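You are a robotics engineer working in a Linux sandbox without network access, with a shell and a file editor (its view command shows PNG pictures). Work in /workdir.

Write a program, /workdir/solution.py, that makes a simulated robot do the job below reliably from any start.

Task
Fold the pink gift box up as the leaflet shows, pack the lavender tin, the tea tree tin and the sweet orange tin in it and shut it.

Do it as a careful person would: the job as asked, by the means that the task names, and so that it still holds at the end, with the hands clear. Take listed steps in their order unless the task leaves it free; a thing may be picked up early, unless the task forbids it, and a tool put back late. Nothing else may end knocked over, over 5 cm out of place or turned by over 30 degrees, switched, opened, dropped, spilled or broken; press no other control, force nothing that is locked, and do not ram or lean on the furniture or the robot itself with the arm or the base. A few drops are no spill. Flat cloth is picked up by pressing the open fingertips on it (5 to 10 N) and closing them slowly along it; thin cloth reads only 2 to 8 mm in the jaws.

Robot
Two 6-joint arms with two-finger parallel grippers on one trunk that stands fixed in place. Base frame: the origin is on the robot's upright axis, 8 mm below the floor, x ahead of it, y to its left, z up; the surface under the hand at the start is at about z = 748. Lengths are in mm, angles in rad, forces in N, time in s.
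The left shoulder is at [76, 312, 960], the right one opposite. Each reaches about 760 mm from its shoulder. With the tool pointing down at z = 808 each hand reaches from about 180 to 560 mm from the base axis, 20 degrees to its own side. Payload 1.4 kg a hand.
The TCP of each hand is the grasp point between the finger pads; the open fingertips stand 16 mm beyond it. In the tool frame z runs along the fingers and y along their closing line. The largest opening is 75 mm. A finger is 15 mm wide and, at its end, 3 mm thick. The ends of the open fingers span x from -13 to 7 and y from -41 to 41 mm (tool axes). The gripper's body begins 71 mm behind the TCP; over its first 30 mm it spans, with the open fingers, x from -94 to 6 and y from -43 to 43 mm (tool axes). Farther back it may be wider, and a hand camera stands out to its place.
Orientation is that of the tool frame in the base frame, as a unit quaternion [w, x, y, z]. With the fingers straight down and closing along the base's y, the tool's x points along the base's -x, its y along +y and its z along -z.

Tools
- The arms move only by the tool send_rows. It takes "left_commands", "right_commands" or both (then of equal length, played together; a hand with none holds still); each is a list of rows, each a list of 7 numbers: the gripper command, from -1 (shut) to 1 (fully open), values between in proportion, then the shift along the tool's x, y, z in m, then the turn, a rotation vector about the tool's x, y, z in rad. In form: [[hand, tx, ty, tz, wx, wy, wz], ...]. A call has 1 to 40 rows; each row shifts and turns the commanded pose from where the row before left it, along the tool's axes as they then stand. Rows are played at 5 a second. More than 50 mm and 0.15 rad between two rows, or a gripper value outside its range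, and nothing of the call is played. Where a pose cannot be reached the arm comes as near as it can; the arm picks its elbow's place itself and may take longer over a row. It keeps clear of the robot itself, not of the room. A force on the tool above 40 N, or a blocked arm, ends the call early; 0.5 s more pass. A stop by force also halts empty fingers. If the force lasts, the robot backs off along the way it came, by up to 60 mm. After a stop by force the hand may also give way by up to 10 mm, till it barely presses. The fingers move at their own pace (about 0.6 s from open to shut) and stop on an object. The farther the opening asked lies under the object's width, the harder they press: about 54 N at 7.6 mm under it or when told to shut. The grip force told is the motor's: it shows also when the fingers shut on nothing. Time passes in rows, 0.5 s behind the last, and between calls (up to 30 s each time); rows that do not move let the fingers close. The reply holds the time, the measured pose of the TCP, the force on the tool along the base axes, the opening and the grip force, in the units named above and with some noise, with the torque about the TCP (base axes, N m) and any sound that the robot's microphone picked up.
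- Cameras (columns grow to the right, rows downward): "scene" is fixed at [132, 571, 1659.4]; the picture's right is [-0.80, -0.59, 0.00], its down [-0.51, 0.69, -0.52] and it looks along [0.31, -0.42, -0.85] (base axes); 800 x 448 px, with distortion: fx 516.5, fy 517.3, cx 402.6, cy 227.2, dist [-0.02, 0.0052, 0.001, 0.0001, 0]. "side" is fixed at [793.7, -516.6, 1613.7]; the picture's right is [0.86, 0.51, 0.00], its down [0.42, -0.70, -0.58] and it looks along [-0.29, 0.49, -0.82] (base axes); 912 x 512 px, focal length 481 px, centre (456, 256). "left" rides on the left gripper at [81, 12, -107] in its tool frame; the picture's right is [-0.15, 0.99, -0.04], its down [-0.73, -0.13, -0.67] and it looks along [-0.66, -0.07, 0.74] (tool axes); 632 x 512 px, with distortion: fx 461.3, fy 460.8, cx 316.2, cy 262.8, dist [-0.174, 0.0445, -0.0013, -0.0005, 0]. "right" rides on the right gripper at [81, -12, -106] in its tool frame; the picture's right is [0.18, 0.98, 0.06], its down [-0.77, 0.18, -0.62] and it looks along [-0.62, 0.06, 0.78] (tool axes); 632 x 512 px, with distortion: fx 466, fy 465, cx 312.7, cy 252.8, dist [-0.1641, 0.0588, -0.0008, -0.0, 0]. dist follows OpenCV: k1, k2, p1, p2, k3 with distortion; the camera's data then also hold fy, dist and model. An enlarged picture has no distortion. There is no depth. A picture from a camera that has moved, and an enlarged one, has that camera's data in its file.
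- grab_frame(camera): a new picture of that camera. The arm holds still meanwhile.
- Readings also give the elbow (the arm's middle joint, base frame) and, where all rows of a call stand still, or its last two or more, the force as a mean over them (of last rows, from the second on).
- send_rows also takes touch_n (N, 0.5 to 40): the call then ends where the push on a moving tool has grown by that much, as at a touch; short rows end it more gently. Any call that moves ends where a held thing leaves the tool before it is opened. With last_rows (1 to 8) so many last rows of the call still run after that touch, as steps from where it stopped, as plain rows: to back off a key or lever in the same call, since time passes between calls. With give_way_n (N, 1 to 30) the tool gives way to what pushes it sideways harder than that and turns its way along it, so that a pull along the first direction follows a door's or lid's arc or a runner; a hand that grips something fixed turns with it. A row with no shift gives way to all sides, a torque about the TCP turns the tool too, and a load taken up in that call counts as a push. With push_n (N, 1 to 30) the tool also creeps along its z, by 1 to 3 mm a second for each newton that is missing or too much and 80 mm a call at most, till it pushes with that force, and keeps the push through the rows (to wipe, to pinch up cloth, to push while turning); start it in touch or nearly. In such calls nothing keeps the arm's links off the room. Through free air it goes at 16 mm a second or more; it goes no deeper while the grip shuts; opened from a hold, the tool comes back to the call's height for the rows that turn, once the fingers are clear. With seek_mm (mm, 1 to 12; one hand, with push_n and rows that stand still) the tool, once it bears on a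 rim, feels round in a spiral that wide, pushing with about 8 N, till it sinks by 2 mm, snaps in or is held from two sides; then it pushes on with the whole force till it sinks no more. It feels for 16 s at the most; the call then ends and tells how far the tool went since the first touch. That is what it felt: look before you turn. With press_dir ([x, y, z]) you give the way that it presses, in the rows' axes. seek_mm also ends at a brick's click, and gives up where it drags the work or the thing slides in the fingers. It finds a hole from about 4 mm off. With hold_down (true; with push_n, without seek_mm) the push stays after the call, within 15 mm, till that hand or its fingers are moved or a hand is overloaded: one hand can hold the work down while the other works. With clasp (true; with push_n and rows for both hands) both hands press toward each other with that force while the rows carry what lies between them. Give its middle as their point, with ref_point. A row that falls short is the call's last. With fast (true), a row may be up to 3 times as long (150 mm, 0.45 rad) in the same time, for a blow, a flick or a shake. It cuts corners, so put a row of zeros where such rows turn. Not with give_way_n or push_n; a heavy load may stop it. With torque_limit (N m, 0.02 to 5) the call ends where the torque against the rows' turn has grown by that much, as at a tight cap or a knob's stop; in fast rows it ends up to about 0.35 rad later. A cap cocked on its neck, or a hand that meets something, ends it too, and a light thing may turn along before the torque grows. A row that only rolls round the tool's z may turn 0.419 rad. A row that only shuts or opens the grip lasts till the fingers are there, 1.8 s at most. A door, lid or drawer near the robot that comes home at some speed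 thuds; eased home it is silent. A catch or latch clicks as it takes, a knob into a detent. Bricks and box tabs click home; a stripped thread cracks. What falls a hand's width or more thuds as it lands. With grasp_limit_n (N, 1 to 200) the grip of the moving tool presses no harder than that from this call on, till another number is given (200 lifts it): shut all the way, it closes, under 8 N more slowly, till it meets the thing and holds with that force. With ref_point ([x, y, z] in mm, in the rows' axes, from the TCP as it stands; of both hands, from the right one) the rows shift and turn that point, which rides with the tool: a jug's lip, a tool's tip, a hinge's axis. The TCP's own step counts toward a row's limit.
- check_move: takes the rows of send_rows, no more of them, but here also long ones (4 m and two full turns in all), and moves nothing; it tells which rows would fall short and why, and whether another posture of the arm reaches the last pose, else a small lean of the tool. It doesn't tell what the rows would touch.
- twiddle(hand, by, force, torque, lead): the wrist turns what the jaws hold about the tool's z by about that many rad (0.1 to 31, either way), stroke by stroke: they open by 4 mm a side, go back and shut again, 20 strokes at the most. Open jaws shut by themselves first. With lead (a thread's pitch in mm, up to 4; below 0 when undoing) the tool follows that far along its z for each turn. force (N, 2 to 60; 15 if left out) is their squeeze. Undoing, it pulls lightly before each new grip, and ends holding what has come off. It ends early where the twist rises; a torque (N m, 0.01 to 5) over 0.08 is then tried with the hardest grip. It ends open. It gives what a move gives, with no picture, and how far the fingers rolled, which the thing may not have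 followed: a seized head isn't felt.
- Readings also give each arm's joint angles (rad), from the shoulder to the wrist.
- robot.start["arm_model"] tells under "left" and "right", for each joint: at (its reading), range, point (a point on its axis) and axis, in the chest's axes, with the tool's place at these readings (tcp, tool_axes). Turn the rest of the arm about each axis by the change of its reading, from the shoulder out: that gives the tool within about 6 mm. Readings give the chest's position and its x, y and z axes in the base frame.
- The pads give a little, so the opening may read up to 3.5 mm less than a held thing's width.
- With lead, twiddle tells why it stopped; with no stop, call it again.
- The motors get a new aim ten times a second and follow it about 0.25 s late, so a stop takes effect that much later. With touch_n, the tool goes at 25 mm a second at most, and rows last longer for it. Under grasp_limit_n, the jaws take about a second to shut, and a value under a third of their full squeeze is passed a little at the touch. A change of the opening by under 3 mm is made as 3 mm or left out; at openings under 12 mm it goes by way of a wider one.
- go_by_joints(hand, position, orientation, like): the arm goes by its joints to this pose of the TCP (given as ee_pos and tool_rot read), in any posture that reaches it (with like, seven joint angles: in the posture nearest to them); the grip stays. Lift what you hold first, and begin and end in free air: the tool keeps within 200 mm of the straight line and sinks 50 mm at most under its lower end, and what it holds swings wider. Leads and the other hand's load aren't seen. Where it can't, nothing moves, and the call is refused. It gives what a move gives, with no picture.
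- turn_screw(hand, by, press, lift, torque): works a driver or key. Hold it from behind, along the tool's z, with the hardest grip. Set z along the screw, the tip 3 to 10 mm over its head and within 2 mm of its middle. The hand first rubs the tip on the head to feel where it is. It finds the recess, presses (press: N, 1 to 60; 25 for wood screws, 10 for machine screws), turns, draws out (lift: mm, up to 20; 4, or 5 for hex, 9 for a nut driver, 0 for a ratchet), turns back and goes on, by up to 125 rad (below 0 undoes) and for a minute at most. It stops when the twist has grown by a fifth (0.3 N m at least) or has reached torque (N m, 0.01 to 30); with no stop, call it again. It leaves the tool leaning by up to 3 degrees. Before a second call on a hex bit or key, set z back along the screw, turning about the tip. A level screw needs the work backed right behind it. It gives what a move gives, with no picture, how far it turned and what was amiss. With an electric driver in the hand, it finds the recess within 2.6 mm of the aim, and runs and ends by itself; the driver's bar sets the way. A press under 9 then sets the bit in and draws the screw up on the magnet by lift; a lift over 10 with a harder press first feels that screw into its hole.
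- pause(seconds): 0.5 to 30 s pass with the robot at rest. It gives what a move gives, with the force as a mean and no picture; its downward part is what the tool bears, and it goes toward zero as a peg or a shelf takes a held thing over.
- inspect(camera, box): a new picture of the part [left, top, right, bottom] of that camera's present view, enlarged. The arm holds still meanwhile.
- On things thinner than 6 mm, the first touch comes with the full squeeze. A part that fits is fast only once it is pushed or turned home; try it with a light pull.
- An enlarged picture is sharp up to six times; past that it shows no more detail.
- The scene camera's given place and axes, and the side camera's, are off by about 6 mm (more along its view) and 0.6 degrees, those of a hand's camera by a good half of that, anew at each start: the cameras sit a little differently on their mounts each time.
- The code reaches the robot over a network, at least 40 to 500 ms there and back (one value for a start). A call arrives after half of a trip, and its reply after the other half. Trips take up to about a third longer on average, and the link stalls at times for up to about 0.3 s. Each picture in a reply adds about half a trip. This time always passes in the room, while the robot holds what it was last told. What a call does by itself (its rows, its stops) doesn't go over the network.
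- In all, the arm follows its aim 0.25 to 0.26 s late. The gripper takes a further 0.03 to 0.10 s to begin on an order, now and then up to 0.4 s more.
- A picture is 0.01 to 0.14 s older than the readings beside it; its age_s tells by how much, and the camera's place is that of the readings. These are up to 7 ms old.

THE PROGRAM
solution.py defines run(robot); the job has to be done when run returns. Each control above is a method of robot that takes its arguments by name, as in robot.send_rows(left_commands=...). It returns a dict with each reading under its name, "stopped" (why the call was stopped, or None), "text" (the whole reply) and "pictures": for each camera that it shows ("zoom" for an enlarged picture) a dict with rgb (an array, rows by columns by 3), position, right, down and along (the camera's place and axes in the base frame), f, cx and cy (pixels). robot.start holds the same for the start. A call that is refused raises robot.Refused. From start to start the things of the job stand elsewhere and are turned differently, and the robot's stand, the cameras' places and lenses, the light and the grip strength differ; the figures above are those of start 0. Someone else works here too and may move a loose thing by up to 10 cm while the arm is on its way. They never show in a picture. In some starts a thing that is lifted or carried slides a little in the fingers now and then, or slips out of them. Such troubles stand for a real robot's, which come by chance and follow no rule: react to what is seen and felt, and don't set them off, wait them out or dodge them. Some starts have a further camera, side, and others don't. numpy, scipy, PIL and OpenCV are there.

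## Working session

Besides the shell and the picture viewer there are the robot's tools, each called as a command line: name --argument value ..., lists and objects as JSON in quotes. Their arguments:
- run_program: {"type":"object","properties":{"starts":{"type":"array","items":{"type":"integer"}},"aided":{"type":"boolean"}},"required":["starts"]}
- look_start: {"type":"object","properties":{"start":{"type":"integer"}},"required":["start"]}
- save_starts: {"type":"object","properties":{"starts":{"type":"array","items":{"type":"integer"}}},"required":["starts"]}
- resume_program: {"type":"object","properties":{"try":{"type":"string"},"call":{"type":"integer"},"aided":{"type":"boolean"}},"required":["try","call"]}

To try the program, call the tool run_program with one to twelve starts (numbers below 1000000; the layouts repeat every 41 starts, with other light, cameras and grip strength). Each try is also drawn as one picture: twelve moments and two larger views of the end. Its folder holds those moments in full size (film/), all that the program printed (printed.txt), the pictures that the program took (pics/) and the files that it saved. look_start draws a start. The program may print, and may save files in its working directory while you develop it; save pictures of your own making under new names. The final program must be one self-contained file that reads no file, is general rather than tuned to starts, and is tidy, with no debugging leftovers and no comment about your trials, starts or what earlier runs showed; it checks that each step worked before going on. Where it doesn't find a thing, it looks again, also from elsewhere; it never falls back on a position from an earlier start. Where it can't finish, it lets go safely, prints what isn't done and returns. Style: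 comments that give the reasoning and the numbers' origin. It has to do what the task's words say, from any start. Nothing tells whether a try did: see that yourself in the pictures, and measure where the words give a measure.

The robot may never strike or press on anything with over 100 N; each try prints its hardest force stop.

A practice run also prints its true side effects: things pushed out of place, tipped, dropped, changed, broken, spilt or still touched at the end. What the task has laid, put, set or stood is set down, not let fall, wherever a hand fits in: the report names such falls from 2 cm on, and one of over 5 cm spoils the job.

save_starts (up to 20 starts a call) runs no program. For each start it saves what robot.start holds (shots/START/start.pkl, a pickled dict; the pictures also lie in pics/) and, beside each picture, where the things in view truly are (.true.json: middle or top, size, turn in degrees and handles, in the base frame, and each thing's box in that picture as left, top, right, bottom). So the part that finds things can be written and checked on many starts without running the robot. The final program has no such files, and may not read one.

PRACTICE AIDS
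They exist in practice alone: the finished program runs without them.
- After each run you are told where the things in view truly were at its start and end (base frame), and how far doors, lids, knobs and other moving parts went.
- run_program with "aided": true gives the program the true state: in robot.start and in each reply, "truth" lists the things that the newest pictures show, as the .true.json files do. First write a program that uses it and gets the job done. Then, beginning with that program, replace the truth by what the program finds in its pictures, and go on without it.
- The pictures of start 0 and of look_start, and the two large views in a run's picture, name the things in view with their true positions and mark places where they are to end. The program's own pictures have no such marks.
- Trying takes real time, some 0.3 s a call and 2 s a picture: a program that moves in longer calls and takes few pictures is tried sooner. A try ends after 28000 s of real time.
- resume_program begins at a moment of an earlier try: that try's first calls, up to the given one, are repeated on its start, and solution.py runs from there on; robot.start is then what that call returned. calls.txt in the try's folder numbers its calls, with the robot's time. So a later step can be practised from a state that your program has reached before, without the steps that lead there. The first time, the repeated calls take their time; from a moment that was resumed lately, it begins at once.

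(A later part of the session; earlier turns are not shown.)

```bash
cd /workdir && cat src/30_world.py src/35_edges.py
```

```text
# ---------------------------------------------------------------------------
# What is believed about the world: one Kalman filter over the arms' and cameras' errors,
# the box's place and its creases.
# ---------------------------------------------------------------------------

HANDS = ("left", "right")
TABLE_HEIGHT = 745.0    # a first guess only: the robot stands up to 1 cm higher or lower


class Belief:
    def __init__(self, start):
        self.at, mean, spread = {}, [], []

        def add(key, sigma, value=0.0):
            self.at[key] = np.arange(len(mean), len(mean) + len(sigma))
            mean.extend(np.broadcast_to(value, len(sigma)))
            spread.extend(sigma)

        # The spreads follow the robot's data sheet: the hand is off by 2 to 6 degrees, which
        # the small wrist motors account for, and cameras by 6 mm and 0.6 degrees or half of it.
        for hand in HANDS:
            add((hand, "joints"), rad([0.5, 0.4, 0.4, 2.8, 1.4, 2.5]))
            add((hand, "sag"), [0.004, 0.004], [0.007, 0.004])
            add((hand, "stand"), [11, 3, 2.5, 0.006, 0.007, 0.004], [0, 0, 0, 0, -0.008, 0])
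            add((hand, "camera"), [3.5, 3.5, 4.5, 0.006, 0.006, 0.006])
        for camera in ("scene", "side"):
            add((camera, "camera"), [8, 8, 8, 0.011, 0.011, 0.011])
        add("shake", [0.0] * 6)             # what the model leaves open in one picture
        add("box", [0, 0, 12, 0], [400, 0, TABLE_HEIGHT, 0])    # x, y, z, yaw
        add("creases", [0.0] * len(CREASES))
        self.x = np.array(mean, float)
        self.P = np.diag(np.square(spread))
        self.chains = {hand: Chain(start, hand) for hand in HANDS}
        self.clutter, self.tins = None, {}

    def reset(self, index, value, sigma):
        self.x[index] = value
        self.P[index, :] = self.P[:, index] = 0
        self.P[index, index] = np.square(sigma)

    def loosen(self, index, sigma):
        self.P[index, index] += np.square(sigma)

    def crease(self, name):
        return self.at["creases"][CREASES.index(name)]

    def angles(self, x=None):
        return dict(zip(CREASES, (self.x if x is None else x)[self.at["creases"]]))

    def spreads(self):
        return dict(zip(CREASES, np.sqrt(np.diag(self.P)[self.at["creases"]])))

    def expect(self, name, angle, degrees):
        """A crease should now stand at this angle, give or take so many degrees."""
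        self.reset(self.crease(name), angle, rad(degrees))

    def doubt(self, names, degrees):
        self.loosen([self.crease(name) for name in names], rad(degrees))

    def folded(self):
        """The creases that are no longer flat."""
        return [name for name, angle in self.angles().items() if abs(angle) > rad(6)]

    def place(self):
        """The box's x, y and yaw."""
        return self.x[self.at["box"][[0, 1, 3]]]

    def put(self, place):
        self.x[self.at["box"][[0, 1, 3]]] = place

    def box_pose(self, x=None):
        box = (self.x if x is None else x)[self.at["box"]]
        return box[:3], about(2, box[3])

    def table(self):
        return self.x[self.at["box"][2]] - SKIN

    def panel_pose(self, name, angles=None):
        """From the flat blank to the base frame, with some creases at other angles if given."""
        origin, turn = self.box_pose()
        R, t = panel_poses({**self.angles(), **(angles or {})})[name]
        return turn @ R, turn @ t + origin

    def on_panel(self, name, points, angles=None):
        R, t = self.panel_pose(name, angles)
        return np.asarray(points, float) @ R.T + t

    def card(self, names=NAMES, angles=None):
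        poses, (origin, turn) = panel_poses({**self.angles(), **(angles or {})}), self.box_pose()
        return origin + np.concatenate([PANELS[name].points @ poses[name][0].T + poses[name][1]
                                        for name in names]) @ turn.T

    def joint_error(self, hand, q, x):
        """True less read joint angles: fixed offsets, and the wrist's sag under the hand."""
        pitch = q[..., 1:4].sum(-1)
        error = np.zeros_like(q) + x[self.at[hand, "joints"]]
        error[..., 3:5] += x[self.at[hand, "sag"]] * np.stack(
            [np.sin(pitch) * np.cos(q[..., 4]), np.cos(pitch) * np.sin(q[..., 4])], axis=-1)
        return error

    def stand(self, hand, x):
        """Rotation and shift of the whole arm, turning about the middle of the work area."""
        stand, middle = x[self.at[hand, "stand"]], np.array([400.0, -100.0, 850.0])
        turn = rot(stand[3:])
        return turn, stand[:3] + middle - turn @ middle

    def tool_pose(self, hand, q, x=None):
        """Where the TCP truly is at these joint readings."""
        x = self.x if x is None else x
        p, R = self.chains[hand].forward(q + self.joint_error(hand, q, x))
        turn, shift = self.stand(hand, x)
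        return p @ turn.T + shift, turn @ R

    def joints_for(self, hand, tip, R):
        """Joint readings that truly put the fingertip there, and their room to the limits."""
        turn, shift = self.stand(hand, self.x)
        chain = self.chains[hand]
        q, _ = chain.inverse((tip - R @ TIP - shift) @ turn, turn.T @ R)
        q = q - self.joint_error(hand, q, self.x)
        return q, np.minimum(q - chain.low, chain.high - q).min(-1)

    def jacobian(self, function, x, index):
        base = function(x)
        columns = []
        for i in index:
            moved = x.copy()
            moved[i] += 1e-5
            columns.append((function(moved) - base) / 1e-5)
        return np.array(columns).T

    def update(self, index, J, residual, sigma):
        """Kalman update with measurements J @ (change of x[index]) = residual."""
        weighted = J / np.square(np.broadcast_to(sigma, len(J)))[:, None]
        information = J.T @ weighted
        gain = self.P[:, index] @ np.linalg.inv(
            np.eye(len(index)) + information @ self.P[np.ix_(index, index)])
        self.x = self.x + gain @ (weighted.T @ residual)
        self.P = self.P - gain @ information @ self.P[index, :]
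        self.P = (self.P + self.P.T) / 2

    def nudged(self, distance):
        """The box may have been shifted by about this much, and turned to match."""
        self.loosen(self.at["box"], [distance, distance, 0, distance / 130])

    def touched(self, hand, q, height):
        """At these joint readings the fingertip was felt to be that high over the table."""
        def above(x):
            p, R = self.tool_pose(hand, q, x)
            return (p + R @ TIP)[2:] - x[self.at["box"][2]] + SKIN

        index = np.r_[self.arm_index(hand), self.at["box"]]
        self.update(index, self.jacobian(above, self.x, index), height - above(self.x), 1.2)

    def arm_index(self, hand):
        return np.concatenate([self.at[hand, part] for part in ("joints", "sag", "stand")])


class View:
    """A picture with its camera, placed by the belief rather than by the readings."""

    def __init__(self, belief, camera, picture, arm=None):
        self.belief, self.camera, self.rgb = belief, camera, picture["rgb"]
        self.smooth = cv2.GaussianBlur(self.rgb.astype(np.float32), (0, 0), 0.8)
        self.pink = pinkness(self.smooth)
        black = (self.smooth.max(2) < 70) & (np.ptp(self.smooth, axis=2) < 20)      # the grippers
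        self.hidden = cv2.dilate(cv2.erode(black.astype(np.uint8), np.ones((9, 9))), np.ones((19, 19)))
        self.focal = np.array([picture["f"], picture.get("fy", picture["f"])])
        self.centre = np.array([picture["cx"], picture["cy"]]) - 0.5    # as array indices
        self.dist = np.array(picture.get("dist", [0] * 5), float)
        self.position = np.array(picture["position"], float)
        self.axes = np.array([picture[key] for key in ("right", "down", "along")], float).T
        self.index = np.r_[belief.at[camera, "camera"], belief.at["shake"]]
        self.q = None
        if arm is not None:                 # a hand camera is kept in the tool's frame
            self.q = arm.q + arm.slack()
            self.position, self.axes = arm.mount
            self.index = np.r_[self.index, belief.arm_index(camera)]

    def mount(self, x):
        error = x[self.belief.at[self.camera, "camera"]]
        return self.position + error[:3], rot(error[3:]) @ self.axes

    def pose(self, x=None):
        x = self.belief.x if x is None else x
        position, axes = self.mount(x)
        if self.q is not None:
            p, R = self.belief.tool_pose(self.camera, self.q, x)
            position, axes = p + R @ position, R @ axes
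        shake = x[self.belief.at["shake"]]
        return position + shake[:3], rot(shake[3:]) @ axes

    def pixels(self, points, pose=None):
        """Pixels of points; those behind or far beside the lens get absurd ones."""
        position, axes = pose or self.pose()
        local = (points - position) @ axes
        u, v = np.moveaxis(np.clip(local[..., :2] / np.maximum(local[..., 2:], 1), -9, 9), -1, 0)
        k1, k2, p1, p2, k3 = self.dist
        r2 = np.minimum(u * u + v * v, 1.8)
        gain = 1 + r2 * (k1 + r2 * (k2 + r2 * k3))
        return self.centre + self.focal * np.stack(
            [u * gain + 2 * p1 * u * v + p2 * (r2 + 2 * u * u),
             v * gain + p1 * (r2 + 2 * v * v) + 2 * p2 * u * v], axis=-1)

    def inside(self, pixels, border=3):
        size = np.array(self.rgb.shape[1::-1])
        return ((pixels > border) & (pixels < size - 1 - border)).all(-1)

    def shows(self, pixels, border=3):
        """Whether these pixels show the room, and not the robot itself."""
        column, row = np.moveaxis(np.clip(pixels, 0, np.array(self.rgb.shape[1::-1]) - 1).astype(int), -1, 0)
        return self.inside(pixels, border) & (self.hidden[row, column] == 0)

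    def hide(self, centres, radii):
        position, axes = self.pose()
        for pixel, radius, depth in zip(self.pixels(centres), radii, (centres - position) @ axes[:, 2]):
            if depth > 100:
                cv2.circle(self.hidden, tuple(map(int, pixel)), int(self.focal[0] * radius / depth), 1, -1)

    def from_above(self, image, cell, height=0.0):
        """An image of this view laid onto a level plane over the table, and where it is valid."""
        places = table_grid(cell, self.belief.table() + height)
        pixels, position = self.pixels(places), self.pose()[0]
        steep = unit(position - places)[..., 2] > 0.45
        return sample(image, pixels), self.shows(pixels) & steep


CORNER, EXTENT = np.array([100, -800]), np.array([800, 1450])      # the part of the room in reach


def table_grid(cell, z):
    x, y = np.meshgrid(*[np.arange(low, low + size, cell) for low, size in zip(CORNER, EXTENT)], indexing="ij")
    return np.stack([x, y, np.full(x.shape, z)], axis=-1)


def sample(image, pixels):
    pixels = pixels.astype(np.float32)
    return cv2.remap(image, pixels[..., 0], pixels[..., 1], cv2.INTER_LINEAR,
                     borderMode=cv2.BORDER_REPLICATE)


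def pinkness(rgb):
    """Blue and red against green, for the light there is: about 0.3 more on the card than on wood or grey."""
    return rgb @ np.float32([0.6, -1.6, 1]) / (0.7 * cv2.blur(rgb.max(2), (41, 41)) + 12)


class Sketch:
    """Where pink should end in a view of the box.

    It ends at the box's silhouette, and on both sides of a cut edge, which is black and white.
    Each edge point therefore comes twice: with pink to its one side, and to its other.
    """

    def __init__(self, view, x):
        self.pose, (origin, turn) = view.pose(x), view.belief.box_pose(x)
        R, t = map(np.array, zip(*panel_poses(view.belief.angles(x)).values()))
        self.R, self.t = turn @ R, t @ turn.T + origin
        R = self.R[EDGE_OWNERS]
        self.points = np.einsum("nij,nj->ni", R, EDGE_POINTS) + self.t[EDGE_OWNERS]
        normals, faces = np.einsum("nij,nj->ni", R, EDGE_NORMALS), R[:, :, 2]
        rays, along = self.points - self.pose[0], np.cross(normals, faces)
        self.aside = unit(np.cross(rays, along))
        # Half the width of a cut face that is turned to the camera; below 0, that of pink card.
        self.strip = -SKIN * np.where(
            EDGE_CUT, np.abs(np.sum(faces * self.aside, 1)) * np.sign(np.sum(rays * normals, 1)), 0.6)
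        inward = np.r_[self.aside, -self.aside]
        ends = np.r_[self.points, self.points] + np.tile(self.strip, 2)[:, None] * inward
        self.lines = view.pixels(ends + [0 * ends, -inward, np.r_[along, along]], self.pose)

    def depth(self, points):
        """How far behind each point its ray meets the card; infinite if it does not."""
        rays = points - self.pose[0]
        start, way = (self.pose[0] - self.t)[:, None] @ self.R, unit(rays) @ self.R
        length = -start[..., 2] / (way[..., 2] + 1e-12)
        hit = panel_at(start + length[..., None] * way) == np.arange(len(NAMES))[:, None]
        return np.where(hit, length, np.inf).min(0) - np.linalg.norm(rays, axis=1)

    def seen(self, names):
        """Which of these panels' edges no card hides."""
        far, near = np.isfinite([[self.depth(self.points + step * side * self.aside) for side in (1, -1)]
                                 for step in (3.8, 0.8)])
        return (far & (~(far | near)[::-1] | (self.strip > 0.7)) & (self.depth(self.points) > -0.5)
                & np.isin(NAMES, names)[EDGE_OWNERS]).ravel()


def normals_of(pixels, outside, along):
    """Unit steps across edges in a picture, from inside to outside."""
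    across = unit(along - pixels) @ [[0, 1], [-1, 0]]
    return across * np.where(np.sum(across * (outside - pixels), 1) < 0, -1, 1)[:, None]


def best_match(A, offsets, finest, tries, rng):
    """Pick for each edge point one of its candidate offsets so that all agree with A @ z.

    z has a unit normal prior. The search anneals from several draws of that prior and returns
    the chosen offsets with their weights (near 1: agrees, near 0: hidden or mismatched).
    """
    U, S, _ = np.linalg.svd(A, full_matrices=False)
    A = (U * S)[:, S > 0.3]
    rows, best = np.arange(len(A)), None
    reach = np.linalg.norm(A, axis=1)
    for attempt in range(tries):
        z = rng.normal(size=A.shape[1]) * (attempt > 0)
        for share in np.r_[np.geomspace(0.8, 0.02, 11), 0, 0]:
            scale = finest + share * reach
            chosen = offsets[rows, np.abs(offsets - (A @ z)[:, None]).argmin(1)]
            weight = 1 / (1 + ((chosen - A @ z) / (2 * scale)) ** 2) ** 2
            weighted = A * (weight / scale ** 2)[:, None]
            z = np.linalg.solve(weighted.T @ A + np.eye(len(z)), weighted.T @ chosen)
        score = weight.sum() - z @ z / 2
        if best is None or score > best[0]:
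            best = score, chosen, weight
    return best[1:]


def align(view, index, outline, contrast, noise, least):
    """Update the belief so that a model's edges lie on the picture's.

    outline(x) gives the edges' pixels at the state x, the pixels of points a little outside
    them, of points a little along them, and which of them can be seen. contrast(grid)
    scores the places on a line across each edge. Returns each edge point's agreement; with
    less than `least` of it in all, the belief stays as it was.
    """
    belief = view.belief
    index = index[np.diag(belief.P)[index] > 1e-12]
    values, vectors = np.linalg.eigh(belief.P[np.ix_(index, index)])
    root = vectors * np.sqrt(np.maximum(values, 0))
    rng = np.random.default_rng(0)
    before, x = (belief.x, belief.P), belief.x
    for stage in range(3):
        pixels, outside, along, seen = outline(x)
        across = normals_of(pixels, outside, along)
        seen = seen() & view.inside(pixels, -30 if stage == 0 else 3)
        agreement = np.zeros(len(pixels))
        if seen.sum() < least:
            break
        J = belief.jacobian(lambda x: np.sum(outline(x)[0] * across, 1)[seen], x, index)
        reach = int(min(70, 5 + 3 * np.linalg.norm(J @ root, axis=1).max()) if stage == 0 else 12 / stage)
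        steps = np.arange(-reach - 4, reach + 4.1, 0.5)
        grid = pixels[seen, None] + across[seen, None] * steps[:, None]
        score = contrast(grid) * view.inside(grid)
        left, middle, right = score[:, :-2], score[:, 1:-1], score[:, 2:]
        peak = (middle > left) & (middle >= right) & (middle > 1)
        place = steps[1:-1] + 0.25 * (right - left) / np.maximum(2 * middle - left - right, 1e-6)
        strongest = np.argsort(-middle * peak, axis=1)[:, :4]
        offsets = np.take_along_axis(np.where(peak, place, 1e3), strongest, 1)
        belief.x, belief.P = before
        chosen, agreement[seen] = best_match(J @ root, offsets + (J @ (x - belief.x)[index])[:, None],
                                             0.4 + 0.3 * noise, 12 if stage == 0 else 1, rng)
        belief.update(index, J, chosen, noise / np.sqrt(agreement[seen] + 1e-12))
        x = belief.x
    view.matched = pixels[seen], agreement[seen]  # DEV
    if agreement.sum() < least:
        belief.x, belief.P = before
        agreement[:] = 0
    return agreement


def fall(image, grid):
    """How much the image drops from inside to outside at each place of the grid's rows."""
    profile = cv2.GaussianBlur(sample(image, grid), (13, 1), 2.2)
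    drop = np.zeros_like(profile)
    drop[:, 3:-3] = profile[:, :-6] - profile[:, 6:]
    return drop


# One finger's outline as its camera sees it (tool frame, y from the pad outward).
FINGER_OUTLINE = np.array([[7, 23.9, -50], [7, 7.9, -11.5], [7, 3.15, 16], [7, 0.4, 16],
                           [-6.8, 0.4, 16], [-39, 0.4, -31]])


def fit_fingers(view, opening):
    """Correct a hand camera's place by where the black fingers show in its picture."""
    points, along = [], []
    for a, b, count in zip(FINGER_OUTLINE, FINGER_OUTLINE[1:], (6, 8, 3, 5, 8)):
        points += list(a + np.linspace(0, 1, count + 4)[2:-2, None] * (b - a))
        along += [unit(b - a)] * count
    points = np.array(points) + [0, opening / 2, 0]
    points, along = np.r_[points, points * [1, -1, 1]], np.r_[along, np.multiply(along, [-1, 1, -1])]

    def outline(x):
        pixels, ahead = view.pixels(np.array([points, points + along]), view.mount(x))
        return pixels, pixels + (ahead - pixels) @ [[0, 1], [-1, 0]], ahead, lambda: True

    dark = -view.smooth.max(2)
    return align(view, view.belief.at[view.camera, "camera"], outline,
                 lambda grid: fall(dark, grid) / 25, 1.2, 0.6 * len(points)).any()


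def fit_box(view, names=NAMES):
    """Correct the belief by these panels' edges; returns how many edge points agree."""
    belief = view.belief

    def outline(x):
        sketch = Sketch(view, x)
        return *sketch.lines, lambda: sketch.seen(names) & view.shows(sketch.lines[0], -30)

    noise = 1.0 if max(belief.angles().values()) < 0.1 else 3.0    # px; folded edges are less true
    belief.reset(belief.at["shake"], 0, [0.4] * 3 + [0.0012] * 3)
    agreement = align(view, np.r_[view.index, belief.at["box"], belief.at["creases"]], outline,
                      lambda grid: fall(view.pink, grid) / 0.06 * view.shows(grid), noise, 25)
    belief.reset(belief.at["shake"], 0, 0)
    return agreement.sum()


def edges_found(view, x, names=NAMES):
    """For each edge point that the view should show at the state x, whether it does: 0 to 1."""
    sketch = Sketch(view, x)
    lines = sketch.lines[:, sketch.seen(names) & view.shows(sketch.lines[0])]
    if not lines.size:
        return np.zeros(0)
    pink = sample(view.pink, lines[0, :, None] + normals_of(*lines)[:, None] * np.arange(-3, 4)[:, None])
    return np.clip((pink[:, :3] - pink[:, 4:]).max(1) / 0.08 - 0.5, 0, 1)


LOOSE = rad(4.5)


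def fit_folds(views):
    """Correct the belief where some creases are too uncertain for their edges to be simply matched.

    Those are searched one by one, from the floor outward. Returns the share of edges found.
    """
    belief = views[0].belief
    expected, spread = belief.angles(), belief.spreads()
    loose = [name for name in CREASES if spread[name] > LOOSE]

    def firm(skipped):
        return [name for name in NAMES if not any(name in carried(other) for other in skipped)]

    for view in views:
        fit_box(view, firm(loose))
    x, sure = belief.x.copy(), {}
    for turn, name in enumerate(loose * 2):
        angles = expected[name] + np.arange(-3 * spread[name], 3 * spread[name], rad(2))
        angles = angles[(angles < rad(172)) & (angles > rad(-80 if "ear" in name else -4))]
        scores = -((angles - expected[name]) / spread[name]) ** 2 / 2
        for number, x[belief.crease(name)] in enumerate(angles):
            scores[number] += sum(np.sum(edges_found(view, x, firm(loose[turn + 1:])) - 0.35) for view in views)
        best = x[belief.crease(name)] = angles[scores.argmax()]
        sure[name] = np.abs(angles[scores > scores.max() - 4] - best).max() < rad(12)
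    for name in loose:
        if sure[name]:
            belief.reset(belief.crease(name), x[belief.crease(name)], rad(4))
    names = firm([name for name in loose if not sure[name]])
    for view in views if loose else ():
        fit_box(view, names)
    found = np.concatenate([edges_found(view, belief.x, names) for view in views])
    return found.sum() / (len(found) + 10)
```

```bash
cd /workdir && cat src/37_table.py src/40_arm.py
```

```text
# ---------------------------------------------------------------------------
# What else is on the table
# ---------------------------------------------------------------------------

TIN_RADIUS, TIN_HEIGHT, TRAY_FLOOR = 25.0, 17.0, 5.0
# The ring on each label, by what it takes from the white's red, green and blue.
TIN_RINGS = {"lavender tin": (0.5, 0.85, 0.2), "tea tree tin": (0.7, 0.35, 0.6),
             "sweet orange tin": (0.1, 0.45, 0.9)}


def find_tins(view):
    """The tins that a picture shows, by name: the middle of each one's lid."""
    cell, height = 2, TRAY_FLOOR + TIN_HEIGHT
    pale = np.log(view.smooth.min(2) + 30)
    radius = cell * np.hypot(*np.mgrid[-15:16, -15:16])
    kernel = np.interp(radius, [15, 19, 22, 26, 29, 30], [0.6, -2, 2.4, -0.5, -0.5, 0])
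    image, valid = view.from_above(pale, cell, height)
    rough = cv2.filter2D(image, -1, kernel - (radius < 30) * kernel.sum() / (radius < 30).sum()) * valid
    peaks = np.argwhere((rough == cv2.dilate(rough, np.ones((15, 15)))) & (rough > 0))
    # A label is white at 14.5 and at 22.5 mm from its middle, and has its ring between.
    circles = np.multiply.outer([14.5, 18, 19, 20, 22.5], about(2, np.arange(24) * np.pi / 12) @ X)
    level = np.array(list(itertools.product(range(-5, 6), range(-5, 6), [0])))
    found = []
    for peak in peaks[np.argsort(-rough[tuple(peaks.T)])[:12]]:
        middle = np.r_[CORNER + cell * peak, view.belief.table() + height]
        ray = middle - view.pose()[0]
        deeper = np.outer(np.arange(-10, 11), ray / np.sum(ray ** 2) * 170)     # near by, its size tells
        for shifts in (level, deeper, 0.3 * level, 0.4 * deeper, 0.1 * level):
            pixels = view.pixels((middle + shifts)[:, None] + circles.reshape(-1, 3))
            inner, *ring, outer = np.split(sample(pale, pixels) * view.shows(pixels), len(circles), axis=1)
            ring = np.mean(ring, axis=0)
            best = (inner + outer - 2 * ring).sum(1).argmax()
            middle = middle + shifts[best]
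        share = np.mean((inner - ring > 0.08)[best] & (outer - ring > 0.03)[best])
        white, colour, _ = np.median(sample(view.smooth, pixels[best].reshape(len(circles), -1, 2)), axis=1)[::2]
        taken = 1 - colour / np.maximum(white, 1)
        if share > 0.7 and np.ptp(taken) > 0.06:
            name = max(TIN_RINGS, key=lambda name: np.corrcoef(taken, TIN_RINGS[name])[0, 1])
            found.append((share, name, middle))
    return {name: middle for _, name, middle in sorted(found, key=lambda entry: entry[0])}


def surface(rgb):
    """Red and blue against green, which shadows leave as they are, and roughness."""
    log = np.log(rgb + 12.0)
    grey = log.mean(2)
    return np.dstack([log[..., ::2] - log[..., 1:2],
                      cv2.blur(np.abs(grey - cv2.GaussianBlur(grey, (0, 0), 2.5)), (9, 9))])


class Clutter:
    """A map of all that does not look like the table around the flat blank, and the table's edge."""

    CELL = 5
    LOW, TALL = 26.0, 80.0      # the tins on their tray, and a basket

    def __init__(self, views, tins):
        self.belief = views[0].belief
        origin, turn = self.belief.box_pose()
        places = table_grid(self.CELL, self.belief.table())
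        away = self.distances(panel_at((places - origin) @ turn) >= 0)
        seen, bare = np.zeros((2,) + away.shape)
        for camera in {view.camera for view in views}:
            maps = [view.from_above(surface(view.smooth), self.CELL) for view in views if view.camera == camera]
            wood = np.median(np.concatenate([image[valid & (away > 8) & (away < 40)] for image, valid in maps]), 0)
            for image, valid in maps:
                seen += valid & (away > 12)
                bare += (valid & (away > 12) & (np.linalg.norm((image - wood)[..., :2], axis=2) < 0.09)
                         & (image[..., 2] < 0.008 + 1.5 * wood[2]))
        share = bare / np.maximum(seen, 1)
        near = (seen > 0) & (np.abs(places[..., 1] - origin[1]) < 450)
        self.inward, self.edge = self.near_edge(places[near], share[near], origin)
        taken = (share < 0.3) & (away > 12) & (places @ self.inward > self.edge + 40)
        taken = cv2.morphologyEx(taken.astype(np.uint8), cv2.MORPH_OPEN, np.ones((5, 5))) > 0
        tray = np.min([np.linalg.norm(places - tin, axis=2) for tin in tins], axis=0) < 115
        self.tray, self.tall = self.distances(taken & tray), self.distances(taken & ~tray)

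    def distances(self, mask):
        outside, inside = (cv2.distanceTransform(m.astype(np.uint8), cv2.DIST_L2, 5) for m in (~mask, mask))
        return self.CELL * np.minimum(outside - inside, 200)

    def near_edge(self, places, share, origin):
        """The straight line, between robot and box, before which the table's look ends most sharply."""
        lines = []
        for inward in about(2, rad(np.arange(-35, 36))) @ X:
            before = ((origin - places) @ inward / self.CELL).astype(int)
            count, total = (np.bincount(before[before >= 0], weights[before >= 0], 80)
                            for weights in (np.ones_like(share), share))
            profile = (total + 1) / (count + 3)
            lines += [(profile[i - 8:i].mean() - 1.5 * profile[i:i + 2].mean() - 0.5 * profile[i:i + 8].mean(),
                       inward, origin @ inward - self.CELL * i) for i in range(12, 70)]
        return max(lines, key=lambda line: line[0])[1:]

    def gap(self, points, tray=True):
        """Distance of points from the clutter. Tall things may be 15 mm wider at their top."""
        cells = np.clip(((points[..., :2] - CORNER) / self.CELL + 0.5).astype(int), 0, np.array(self.tall.shape) - 1)
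        cells, height = (cells[..., 0], cells[..., 1]), points[..., 2] - self.belief.table()
        gap = np.maximum(self.tall[cells] - np.minimum(height / 4, 15), height - self.TALL)
        return np.minimum(gap, np.maximum(self.tray[cells], height - self.LOW)) if tray else gap


# ---------------------------------------------------------------------------
# Moving the arms
# ---------------------------------------------------------------------------

STIFFNESS = np.array([80, 80, 80, 10, 10, 10]) * 1e3    # N mm per rad, from pressing on the table
STICTION = np.array([4, 14, 9, 8, 9, 7]) * 1e-3         # rad that each joint trails its command
FLEX = 0.085            # the gears give by this share of what the motors do, unseen by the readings
FULL_OPENING = 75.0


def quaternion(R):
    vector = rotvec(R)
    angle = np.linalg.norm(vector)
    return [float(v) for v in np.r_[np.cos(angle / 2), np.sin(angle / 2) * unit(vector)]]


class Arm:
    """One arm: its readings, the pose last commanded, and paths turned into rows."""

    def __init__(self, belief, hand, start):
        self.belief, self.hand, self.chain = belief, hand, belief.chains[hand]
        self.read(start)
        self.command = self.q.copy()        # joints of the commanded pose
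        self.goal = self.q.copy()           # joints that this command is meant to give
        self.heading = np.zeros(6)          # which way each joint last moved, -1 to 1
        self.droop = np.zeros(6)            # what each joint has been found to fall short by
        self.force = np.zeros(3)            # what the fingertip is told to press with
        self.bearing = 0.0                  # where between the fingers, along the tool's y
        self.grip = FULL_OPENING
        self.adrift = True                  # the robot's commanded pose may differ from ours
        picture = start["pictures"][hand]
        p, R = self.chain.forward(self.q)
        axes = np.array([picture[key] for key in ("right", "down", "along")]).T
        self.mount = R.T @ (picture["position"] - p), R.T @ axes

    def read(self, reply):
        q = self.chain.from_reading(reply[self.hand + "_joint angles"])
        # The angles are rounded to 1 mrad, the position more finely: let it correct them.
        J = self.chain.tip_jacobian(q)
        miss = reply[self.hand + "_ee_pos"] - self.chain.forward(q)[0]
        self.q = q + J @ np.linalg.solve(J.T @ J + 1e4 * np.eye(3), miss)
        self.opening = reply[self.hand + "_opening"]
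        self.squeeze = reply[self.hand + "_grasp_force"]

    def give(self, q, force):
        """How far the motors lag their command while the fingertip presses with that force."""
        J = self.chain.tip_jacobian(q, self.bearing)
        return (J @ np.asarray(force, float)[..., None])[..., 0] / STIFFNESS

    def slack(self):
        """True less read angles from the load, and from 0.15 degrees of play in the first gear."""
        return self.heading * [-0.0026, 0, 0, 0, 0, 0] - FLEX * self.give(self.q, self.force)

    def pose(self, q=None):
        """True fingertip and tool axes, by default as now read."""
        p, R = self.belief.tool_pose(self.hand, self.q + self.slack() if q is None else q)
        return p + R @ TIP, R

    def loaded(self, q, force):
        """The command under which the fingertip, held at joints q, presses with that force."""
        return q + (1 + FLEX) * self.give(q, force)

    def joints(self, tips, axes):
        return self.belief.joints_for(self.hand, np.asarray(tips, float), np.asarray(axes))

    def rest(self):
        """Joint angles that fold the arm away to its own side, with the hand high up."""
        return np.array([0.35 * np.sign(self.chain.base[1]), 0.0, 1.75, 1.25, 0.0, 0.0])

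    def line(self, poses, step=15.0):
        """Joint goals, one a row, along straight lines through these (fingertip, axes) poses."""
        tips, axes = [], []
        tip, R = self.pose(self.goal)
        for next_tip, next_R in poses:
            turn = rotvec(next_R @ R.T)
            count = int(np.ceil(max(np.linalg.norm(next_tip - tip), 170 * np.linalg.norm(turn), 0.1) / step))
            for share in np.arange(1, count + 1) / count:
                tips.append(tip + share * (next_tip - tip))
                axes.append(rot(share * turn) @ R)
            tip, R = next_tip, next_R
        goals, room = self.joints(tips, axes)
        if room.min() < -0.02:
            raise Failed(f"the {self.hand} hand cannot reach along its way")
        return goals

    def swing(self, goal):
        """Joint goals straight to the given one, eased at both ends."""
        coarse = self.chain.forward(np.linspace(self.goal, goal, 9))
        length = max(np.linalg.norm(np.diff(coarse[0], axis=0), axis=1).sum() / 26,
                     sum(np.linalg.norm(rotvec(b @ a.T)) for a, b in zip(coarse[1], coarse[1][1:])) / 0.085)
        share = np.linspace(0, 1, int(length) + 3)[1:, None]
        return self.goal + share ** 2 * (3 - 2 * share) * (goal - self.goal)

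    def rows(self, goal, force, grip):
        """Rows that lead the soft joints to the goal, ahead by their friction and load."""
        self.heading = np.clip(self.heading + (goal - self.goal) / 0.003, -1, 1)
        self.goal, self.force, self.grip = goal, force, float(grip)
        command = self.loaded(goal, force) + STICTION * self.heading + self.droop
        return self.rows_to(np.clip(command, self.chain.low + 0.03, self.chain.high - 0.03))

    def steps(self, goals, forces=None, grips=None):
        """(joint goal, fingertip force, opening) for each row; the last two stay if not given."""
        return list(zip(goals, np.broadcast_to(self.force if forces is None else forces, (len(goals), 3)),
                        np.broadcast_to(self.grip if grips is None else grips, len(goals))))

    def relax(self):
        """After a stop the robot counts its rows from about where the arm has got to."""
        self.command, self.goal, self.force = self.q.copy(), self.q.copy(), np.zeros(3)
        self.adrift = True

    def rows_to(self, command):
        (p, next_p), (R, next_R) = self.chain.forward(np.array([self.command, command]))
        shift, turn = R.T @ (next_p - p), rotvec(R.T @ next_R)
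        if np.linalg.norm(shift) > 48 or np.linalg.norm(turn) > 0.145:      # a row's limits
            return self.rows_to((self.command + command) / 2) + self.rows_to(command)
        self.command = command
        return [[2 * self.grip / FULL_OPENING - 1, *map(float, shift / 1000), *map(float, turn)]]


class Rig:
    """Both arms and the cameras, with the belief that they feed."""

    def __init__(self, robot):
        self.robot = robot
        self.belief = Belief(robot.start)
        self.arms = {hand: Arm(self.belief, hand, robot.start) for hand in HANDS}
        self.left, self.right = self.arms["left"], self.arms["right"]
        self.heard = ""

    def other(self, arm):
        return self.left if arm is self.right else self.right

    def take(self, reply):
        for arm in self.arms.values():
            arm.read(reply)
        self.heard += reply["text"]

    def play(self, steps, slips=10, **options):
        """Run the steps of one arm, or equally many of both at once."""
        done, count = 0, min(map(len, steps.values()))
        while done < count:
            before = {arm: dict(vars(arm)) for arm in steps}
            rows, reached = {arm.hand + "_commands": [] for arm in steps}, []
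            while done < count and len(reached) < 33:   # a step may take several of the 40 rows
                parts = [arm.rows(*steps[arm][done]) for arm in steps]
                done += 1
                reached += [done] * max(map(len, parts))
                for own, part in zip(rows.values(), parts):
                    own += part + [part[-1][:1] + [0.0] * 6] * (len(reached) - len(own) - len(part))
            # A row that falls short would shift all later ones, so none may.
            verdict = self.robot.check_move(**rows)["text"]
            if "would fall short" in verdict:
                for arm, state in before.items():
                    vars(arm).update(state)
                raise Failed(verdict)
            reply = self.robot.send_rows(**rows, **options)
            self.take(reply)
            if reply["stopped"] or "out of reach" in reply["text"]:
                for arm in self.arms.values() if reply["stopped"] else steps:
                    arm.relax()
                # Card that comes off one finger in the course of a fold ends a call too.
                slip = re.search(r"stopped in row (\d+).*left the tool", reply["text"])
                if not (slip and slips):
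                    raise Failed(reply["stopped"] or "an arm fell short")
                done = min(reached[min(int(slip[1]), len(reached)) - 1], count - 1)
                slips -= 1

    def anchor(self, arm):
        """Rows are relative, so tell the robot outright which pose they are to count from."""
        p, R = arm.chain.forward(arm.q)
        arm.relax()
        self.take(self.robot.go_by_joints(hand=arm.hand, position=[float(v) for v in p],
                                          orientation=quaternion(R)))
        arm.adrift = False

    def move(self, arm, goals, forces=None, grips=None, **options):
        self.play({arm: arm.steps(goals, forces, grips)}, **options)

    def travel(self, arm, goals):
        """A move that ends in free air, where any miss tells how the joints droop."""
        self.move(arm, goals, np.zeros(3))
        if np.linalg.norm(arm.pose()[0] - arm.pose(arm.goal)[0]) > 14:
            raise Failed(f"the {arm.hand} hand has met something")
        arm.droop = arm.droop + 0.3 * np.clip(arm.goal - arm.q, -0.008, 0.008)

    def view(self, camera, box=None):
        """A new picture, or an enlarged part of one, with the arms blanked out."""
        if box is None:
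            picture = self.robot.grab_frame(camera=camera)["pictures"][camera]
        else:
            picture = self.robot.inspect(camera=camera, box=box)["pictures"]["zoom"]
        view = View(self.belief, camera, picture, self.arms.get(camera))
        for arm in self.arms.values():
            if arm.hand != camera:
                view.hide(balls(arm.chain, arm.q, arm.opening), RADII)
        return view
```

```bash
cd /workdir && cat src/50_plan.py src/55_look.py
```

```text
# ---------------------------------------------------------------------------
# Choosing how to hold a hand
# ---------------------------------------------------------------------------

# Balls (x, y, z, radius) that cover the arm, fitted to where check_move reports a meeting.
TOOL_BALLS = np.array(
    [[-8, 0, -18, 14], [-12, 0, -45, 20], [-50, 0, -55, 18], [-44, 0, -110, 32], [-44, 0, -143, 28],
     [-44, 0, -169, 35], [86, 0, -112, 24], [45, 0, -114, 10]]
    + [[x, y, -80, 14] for x in (-6, -44, -84) for y in (-32, 32)]
    + [[x, y, -60, 16] for x in (-8, -80) for y in (-14, 14)], float)
FINGER_BALLS = np.r_[np.zeros((len(TOOL_BALLS) - 4, 3)), [-Y, Y, -Y, Y]] / 2    # shift per mm of opening
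HAND_BALLS = np.r_[TOOL_BALLS, [[x, side * y, z, r] for x, y, z, r in ((0, 2, 10, 7), (-14, 6, -25, 14))
                                for side in (-1, 1)]]
HAND_SHIFTS = np.r_[FINGER_BALLS, FINGER_BALLS[-4:]]
WRIST_BALLS = np.array([[-70, 0, -3, 48], [-45, 0, -41, 28], [0, 0, -72, 51]], float)
FOREARM_BALLS = np.array([[0, 0, 0, 54], [-52, 0, 25, 56], [-55, 0, 85, 44], [-58, 0, 140, 38],
                          [-60, 0, 195, 40]], float)
RADII = np.r_[np.r_[TOOL_BALLS, WRIST_BALLS, FOREARM_BALLS][:, 3], 50]       # the last: upper arm
SHELF_FRONT, SHELF_LOW, SHELF_HIGH = 162, 777, 858      # the robot's own base plate


def balls(chain, q, opening):
    """Middles of the balls at joint angles q."""
    p, R = chain.forward(q)
    links = chain.links(q)
    fore, wrist = (about(2, q[..., 0]) @ about(1, q[..., 1:last].sum(-1)) for last in (3, 4))
    return np.concatenate([p[..., None, :] + (TOOL_BALLS[:, :3] + opening * FINGER_BALLS) @ R.swapaxes(-1, -2),
                           links[..., 3:, :] + WRIST_BALLS[:, :3] @ wrist.swapaxes(-1, -2),
                           links[..., 1:2, :] + FOREARM_BALLS[:, :3] @ fore.swapaxes(-1, -2),
                           0.3 * links[..., :1, :] + 0.7 * links[..., 1:2, :]], axis=-2)


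def arm_gap(first, second):
    """Least distance between two arms' balls."""
    square = ((first ** 2).sum(-1)[..., None] + (second ** 2).sum(-1)[..., None, :]
              - 2 * first @ second.swapaxes(-1, -2))
    return (np.sqrt(np.maximum(square, 0)) - RADII[:, None] - RADII).min((-1, -2))


def body_gap(chain, centres):
    """Least distance of an arm's balls from the base plate, and of its hand's from its own shoulder."""
    height = np.maximum(np.maximum(centres[..., 2] - SHELF_HIGH, SHELF_LOW - centres[..., 2]), 0)
    shelf = np.hypot(np.maximum(centres[..., 0] - SHELF_FRONT, 0), height) - RADII
    shoulder = np.linalg.norm((centres - chain.base)[..., :2], axis=-1) - RADII - 85
    return np.minimum(shelf.min(-1), shoulder[..., :len(TOOL_BALLS)].min(-1))


def hand_gap(points, tips, axes, opening=0.0):
    """Least distance from the points to the hand, for each pose of its fingertip."""
    local = (points - tips[..., None, :]).astype(np.float32) @ axes.astype(np.float32)
    x, y, back = local[..., 0], np.abs(local[..., 1]), -local[..., 2]
    thickness = np.clip(0.415 * back - 3.5, 3.1 + 0.175 * back, 24)
    finger = np.max([-back, back - 90, x - 7, -0.83 * (x + 7 + 0.68 * back),
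                     opening / 2 - y - 50 * (opening == 0), 0.95 * (y - opening / 2 - thickness)], axis=0)
    body = np.max([72 - back, back - 215, x - 7, -94 - x, y - 43], axis=0)
    camera = np.sqrt((x - 86) ** 2 + y ** 2 + (back - 128) ** 2) - 26
    return np.minimum(np.minimum(finger, body), camera).min(-1)


def standing(axes):
    """From the shut fingertips' lowest corner to their middle."""
    return (axes @ (np.clip(5 * axes[..., 2, :], -1, 1) * [7, 3.1, 0])[..., None])[..., 0]


def leeway(arm, tips, axes, forces=np.zeros(3), opening=0.0, tray=True):
    """Room (mm) that poses leave to the robot's limits, the table and its clutter; and their balls.

    The robot checks the commanded pose, which a pressing arm lags well behind, so both count.
    """
    chain, belief, opening = arm.chain, arm.belief, np.asarray(opening, float)[..., None, None]
    q, room = arm.joints(tips, axes)
    command = arm.loaded(q, forces)
    room = np.minimum(room, np.minimum(command - chain.low + [0, 0, 0.1, 0, 0, 0], chain.high - command).min(-1))
    centres = balls(chain, np.stack([q, command], axis=-2), opening[..., None])
    above = (centres[..., 0, 3:, 2] - RADII[3:]).min(-1) - belief.table()
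    rooms = [250 * room - 8, body_gap(chain, centres).min(-1) - 6, 1.5 * above - 6]
    if belief.clutter:
        hand = tips[..., None, :] + (HAND_BALLS[:, :3] + opening * HAND_SHIFTS) @ axes.swapaxes(-1, -2)
        rooms.append((belief.clutter.gap(hand, tray) - HAND_BALLS[:, 3]).min(-1))
    return np.min(rooms, axis=0), centres


def orientations(directions, rolls, spread):
    """Tool axes spread evenly over the ways of pointing down, to a lean whose cosine is 1 - spread."""
    number = np.arange(directions)[:, None]
    tilt, heading = np.arccos(1 - spread * number / directions), number * np.pi * (3 - 5 ** 0.5)
    roll = np.arange(rolls) * 2 * np.pi / rolls
    return (about(2, heading) @ about(1, np.pi - tilt) @ about(2, roll + heading)).reshape(-1, 3, 3)


# A finger that is pressed down while it leans far onto its back digs into the card.
ORIENTATIONS = np.array([axes for axes in orientations(70, 12, 0.58) if abs(axes[2, 1]) < 0.6])
HOVER = 115.0           # fingertips travel this high over the table


def free_height(belief):
    return max(belief.table() + HOVER, belief.card()[:, 2].max() + 30)


def hover(arm, tip, axes):
    """A place in free air over the tip, drawn in towards the arm as far as its reach needs."""
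    inward = unit((arm.chain.base - tip) * [1, 1, 0])
    top = max(free_height(arm.belief), tip[2] + 20)
    shifts = np.array([0, 15, -15, 30, -30, 45, 60, 80])
    places = np.r_[tip[:2], top] + shifts[:, None] * inward
    return places[np.argmax(np.minimum(leeway(arm, places, axes)[0], 25) - 0.1 * np.abs(shifts))]


def swing_gap(rig, arm, first, last):
    """Least room on a swing from one set of joint angles to another."""
    q = np.linspace(first, last, 14)
    p, axes = rig.belief.tool_pose(arm.hand, q)
    tips, centres, other = p + axes @ TIP, balls(arm.chain, q, arm.grip), rig.other(arm)
    others = balls(other.chain, np.array([other.goal, other.command]), other.grip)
    return min(arm_gap(centres[:, None], others).min(), body_gap(arm.chain, centres).min(),
               hand_gap(rig.belief.card(), tips, axes, arm.grip).min(),
               tips[:, 2].min() - rig.belief.table() - 70)


def swing_to(rig, arm, goal):
    """Take a hand from free air to these joint angles, by a detour where the way is tight."""
    middle = (arm.goal + goal) / 2
    routes = [[goal], [middle - [0, 0.25, 0, 0, 0, 0], goal], [(middle + arm.rest()) / 2, goal],
              [arm.rest(), goal]]
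    gaps = [min(swing_gap(rig, arm, a, b) for a, b in zip([arm.goal] + route, route)) for route in routes]
    for stop in routes[np.argmax(np.minimum(gaps, 25) - np.arange(len(routes)))]:
        rig.travel(arm, arm.swing(stop))


def rise(rig, arm):
    """Lift a hand straight off the work and on into free air."""
    tip, axes = arm.pose(arm.goal)
    top = hover(arm, tip, axes)
    if top[2] > tip[2] + 21:
        halfway = tip + (top - tip) * [0.25, 0.25, 0.5]
        rig.travel(arm, arm.line([(halfway, axes), (top, axes)]))


def come_over(rig, arm, tip, axes, opening=0.0):
    rise(rig, arm)
    arm.grip = opening
    swing_to(rig, arm, arm.joints(hover(arm, tip, axes), axes)[0])


def sink(rig, arm, tip, axes):
    """Lower a hand that hovers over the tip, slowing down at the end."""
    top = arm.pose(arm.goal)[0]
    way = [tip + (top - tip) * [0.25, 0.25, 0.5], tip + 5 * Z, tip]
    rig.travel(arm, arm.line([(place, axes) for place in way]))


def park(rig, arm):
    rise(rig, arm)
    if np.abs(arm.goal - arm.rest()).max() > 0.1:
        swing_to(rig, arm, arm.rest())


def shut(rig, arm, force):
    """Close the fingers, which is slow under a limit, until they press."""
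    for _ in range(6):
        rig.move(arm, [arm.goal], None, 0.0, grasp_limit_n=force)
        if arm.squeeze > 0.4 * force or arm.opening < 1:
            return


def land(rig, arm, tip, axes):
    """Set the fingers down in this pose, where they must find something to stand on."""
    goals = arm.line([(tip, axes)], 3.5)
    rig.move(arm, np.r_[goals, goals[-1:]], np.r_[np.zeros((len(goals), 3)), [-2.5 * Z]])
    softness = arm.chain.tip_jacobian(arm.goal)[:, 2] @ arm.give(arm.goal, Z)    # mm per N in free air
    for force in (5, 7.5):
        height = arm.pose()[0][2]
        rig.move(arm, [arm.goal], -force * Z)
        if height - arm.pose()[0][2] < 0.25 * 2.5 * softness and abs(height - tip[2]) < 9:
            arm.goal = arm.q + arm.slack()
            rig.belief.touched(arm.hand, arm.goal, tip[2] - rig.belief.table())
            return
    raise Failed(f"the {arm.hand} hand did not come down on the card")


class Holds:
    """The best few hundred ways for an arm to press on one of these spots, clear of the card."""

    def __init__(self, arm, spots, prices, card):
        tips = spots[:, None] + standing(ORIENTATIONS)
        reach = arm.joints(tips, ORIENTATIONS)[1]
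        spot, turn = np.nonzero(reach >= min(0.08, reach.max()))
        tips, axes = tips[spot, turn], ORIENTATIONS[turn]
        room, centres = leeway(arm, tips, axes, -HOLD * Z)
        card = card[card[:, 2] > arm.belief.table() + 25][::2]
        if len(card):
            room = np.minimum(room, 2 * hand_gap(card, tips, axes) - 10)
        price = prices[spot] + 12 * (1 + axes[:, 2, 2])     # an upright hand presses more truly
        order = np.argsort(price - worth(room))
        good = max(np.sum(room > 5), 50)
        keep = order[:good:1 + good // 400]
        self.spot, self.axes, self.room, self.price, self.centres = (
            part[keep] for part in (spot, axes, room, price, centres.astype(np.float32)))

    def best(self, others):
        """Score, spot number and axes of the hold that best keeps off the other arm's balls."""
        room = self.room
        for other in others.astype(np.float32):
            room = np.minimum(room, arm_gap(self.centres, other).min(-1) - 12)
        score = worth(room) - self.price
        return score.max(), self.spot[score.argmax()], self.axes[score.argmax()]


def worth(room):
    """Room counts fully up to 15 mm and hardly beyond 40; a lack of it counts tenfold."""
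    return np.interp(room, [-1000, 0, 15, 40], [-10000, 0, 15, 22])


def hold(rig, arm, spot, axes, force):
    """Press the box onto the table with the shut fingers."""
    come_over(rig, arm, rig.belief.on_panel("floor", spot), axes)
    glance(rig, arm)
    tip = rig.belief.on_panel("floor", spot) + standing(axes)
    sink(rig, arm, tip + 12 * Z, axes)
    land(rig, arm, tip, axes)
    rig.move(arm, [arm.goal] * 3, np.outer([0.5, 0.75, 1], -force * Z))
    rig.belief.nudged(2.0)


def let_go(rig, arm):
    """Take the push off a hand, so that it does not spring, and lift it."""
    rig.move(arm, [arm.goal] * 3, np.outer([0.6, 0.25, 0], arm.force))
    rise(rig, arm)


# ---------------------------------------------------------------------------
# Looking
# ---------------------------------------------------------------------------

FOUND = 0.6             # the box is where it is believed to be if this share of its edges shows


def find_box(view):
    """Search a whole picture for the box, folded as it is believed to be, and note its place."""
    belief, cell, half = view.belief, 7, 46
    pink, valid = view.from_above(view.pink, cell)
    if valid.sum() < 500:
        return False
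    valid = valid.astype(np.float32)
    pink = np.clip(pink, *np.percentile(pink[valid > 0], [20, 97])).astype(np.float32) * valid
    ray, poses, best = belief.box_pose()[0] - view.pose()[0], panel_poses(belief.angles()), (0, None)
    for yaw in rad(np.arange(0, 360, 4)):
        shape = np.zeros((2 * half + 1,) * 2, np.float32)
        for name, (R, t) in poses.items():
            corners = (PANELS[name].outline @ R[:, :2].T + t) @ about(2, yaw).T
            corners = (corners - np.outer(corners[:, 2], ray / ray[2]))[:, 1::-1] / cell + half
            cv2.fillPoly(shape, [np.round(corners).astype(np.int32)], 1)
        # The correlation of the box's outline with pinkness, over the cells in view around it.
        around = cv2.dilate(shape, np.ones((9, 9)))
        inner, whole, inner_sum, whole_sum, squares = (
            cv2.filter2D(image, -1, kernel, borderType=cv2.BORDER_CONSTANT) for image, kernel in
            ((valid, shape), (valid + 1e-4, around), (pink, shape), (pink, around), (pink ** 2, around)))
        spread = (inner - inner ** 2 / whole + 30) * (squares - whole_sum ** 2 / whole + 3)
        score = (inner_sum - inner * whole_sum / whole) / np.sqrt(np.maximum(spread, 1))
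        if score.max() > best[0]:
            best = score.max(), np.r_[CORNER + cell * np.array(np.unravel_index(score.argmax(), score.shape)), yaw]
    if best[0] < 0.6:
        return False
    before, index = (belief.x.copy(), belief.P.copy()), np.r_[view.index, belief.at["box"]]
    belief.reset(belief.at["box"][[0, 1, 3]], best[1], [200, 200, 1])

    def in_camera(x):
        """The search gives the place only relative to this camera, whose own is uncertain."""
        (position, axes), (origin, turn) = view.pose(x), belief.box_pose(x)
        ray = axes @ aim
        miss = origin - position - ray * (origin - position)[2] / ray[2]
        return np.r_[miss[:2], axes @ heading @ turn[:, 1]]

    position, axes = view.pose()
    aim, heading = (belief.box_pose()[0] - position) @ axes, belief.box_pose()[1][:, 0] @ axes
    belief.update(index, belief.jacobian(in_camera, belief.x, index), np.zeros(3), [5, 5, 0.04])
    if fit_folds([view]) < FOUND:
        belief.x, belief.P = before
        return False
    return True


def glance(rig, arm):
    """Look at the box from where the hand is, just before that goes down to it."""
    belief, view = rig.belief, rig.view(arm.hand)
    before = belief.x.copy(), belief.P.copy()
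    fit_box(view)
    found = edges_found(view, belief.x)
    if len(found) > 40 and found.mean() < 0.45:
        belief.x, belief.P = before
        raise Failed("the box is not as it was")


def close_up(rig, target):
    """The fixed camera's enlarged picture of 200 mm around the target."""
    view = View(rig.belief, "scene", rig.robot.start["pictures"]["scene"])
    size = np.array(view.rgb.shape[1::-1])
    half = size * min(0.5, 200 * view.focal[1] / np.linalg.norm(target - view.position) / size[1])
    middle = np.clip(view.pixels(target), half, size - half)
    return rig.view("scene", [int(v) for v in np.r_[middle - half, middle + half]])


def look_at(rig, arm, target, distance, shun=()):
    """Take a picture of the target from above, or aslant in a posture unlike the shunned ones."""
    position, lens = arm.mount
    axes = orientations(110, 16, 0.75)
    rays = axes @ lens @ unit([0, -0.18, 1])        # the fingers hide the picture's lower half
    tips = target - distance * rays + axes @ (TIP - position)
    (q, _), (room, centres), other = arm.joints(tips, axes), leeway(arm, tips, axes), rig.other(arm)
    room = np.min([room, arm_gap(centres[:, 0], balls(other.chain, other.goal, other.grip)) - 20,
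                   tips[:, 2] - free_height(rig.belief)], axis=0)
    price = np.arccos(np.clip(-rays[:, 2], -1, 1)) + 0.1 * np.linalg.norm(q - arm.goal, axis=1)
    if len(shun):
        price = 5 * np.maximum(price, 0.9) - np.linalg.norm((q[:, None] - shun) * [1, 1, 1, 1, 1, 0.5], axis=2).min(1)
    rise(rig, arm)
    swing_to(rig, arm, q[np.argmax(worth(room) - 25 * price)])
    return rig.view(arm.hand)


def sweep(rig):
    """Pictures of the table within reach, one after the other; the first four cover most of it."""
    for x, y in ((400, 80), (420, 320), (420, -200), (420, -420), (560, 160), (540, 400), (300, 200),
                 (560, -80), (300, -20), (340, 480), (540, -380), (320, -560)):
        arm = rig.left if y > -50 else rig.right
        park(rig, rig.other(arm))
        yield look_at(rig, arm, np.array([x, y, rig.belief.table()]), 400)


def search_box(rig):
    """Find the box with the fixed camera, or else by looking over the table with the hands."""
    for arm in rig.arms.values():
        park(rig, arm)
    if not (find_box(rig.view("scene")) or any(map(find_box, sweep(rig)))):
        raise Failed("the box is nowhere to be seen")


def observe(rig):
    """Look the box over until its place and all its creases are known."""
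    belief, postures = rig.belief, []
    for attempt in range(5):
        card = belief.card()
        target = (card.min(0) + card.max(0)) / 2
        arm = min(rig.arms.values(), key=lambda arm: np.linalg.norm(arm.chain.base - target))
        park(rig, rig.other(arm))
        views = [look_at(rig, arm, target, 350, shun=postures), close_up(rig, target)]
        postures.append(arm.goal)
        before = belief.x.copy(), belief.P.copy()
        if fit_folds(views) < FOUND:
            belief.x, belief.P = before
            belief.doubt(belief.folded(), 15)
            if not any(map(find_box, views)):
                search_box(rig)
        elif attempt > 0 or max(belief.spreads().values()) < LOOSE:
            for name, spread in belief.spreads().items():
                if spread > LOOSE:          # hidden from all sides
                    belief.expect(name, belief.angles()[name], 3)
            return
    raise Failed("the box does not look as it should")


def survey(rig):
    """Learn both arms' errors from pictures of the flat blank, whose shape is known, and map the table."""
    belief, views = rig.belief, []
    for arm in rig.arms.values():
        fit_fingers(View(belief, arm.hand, rig.robot.start["pictures"][arm.hand], arm), arm.opening)
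        rig.anchor(arm)
        arm.grip = 0.0
    search_box(rig)
    views.append(rig.view("scene"))
    for arm in (rig.right, rig.left):
        park(rig, rig.other(arm))
        postures = []
        for distance in (400, 330, 300, 280, 280):
            views.append(look_at(rig, arm, belief.on_panel("floor", 30 * Y), distance, shun=postures))
            postures.append(arm.goal)
            before = belief.x.copy(), belief.P.copy()
            if fit_folds(views[-1:]) < FOUND:
                belief.x, belief.P = before
                find_box(views[-1])
    for number, view in enumerate(sweep(rig)):
        views.append(view)
        belief.tins.update(find_tins(view))
        if number >= 3 and len(belief.tins) == len(TIN_RINGS):
            break
    if not belief.tins:
        raise Failed("the tins are nowhere to be seen")
    belief.clutter = Clutter(views, belief.tins.values())
```

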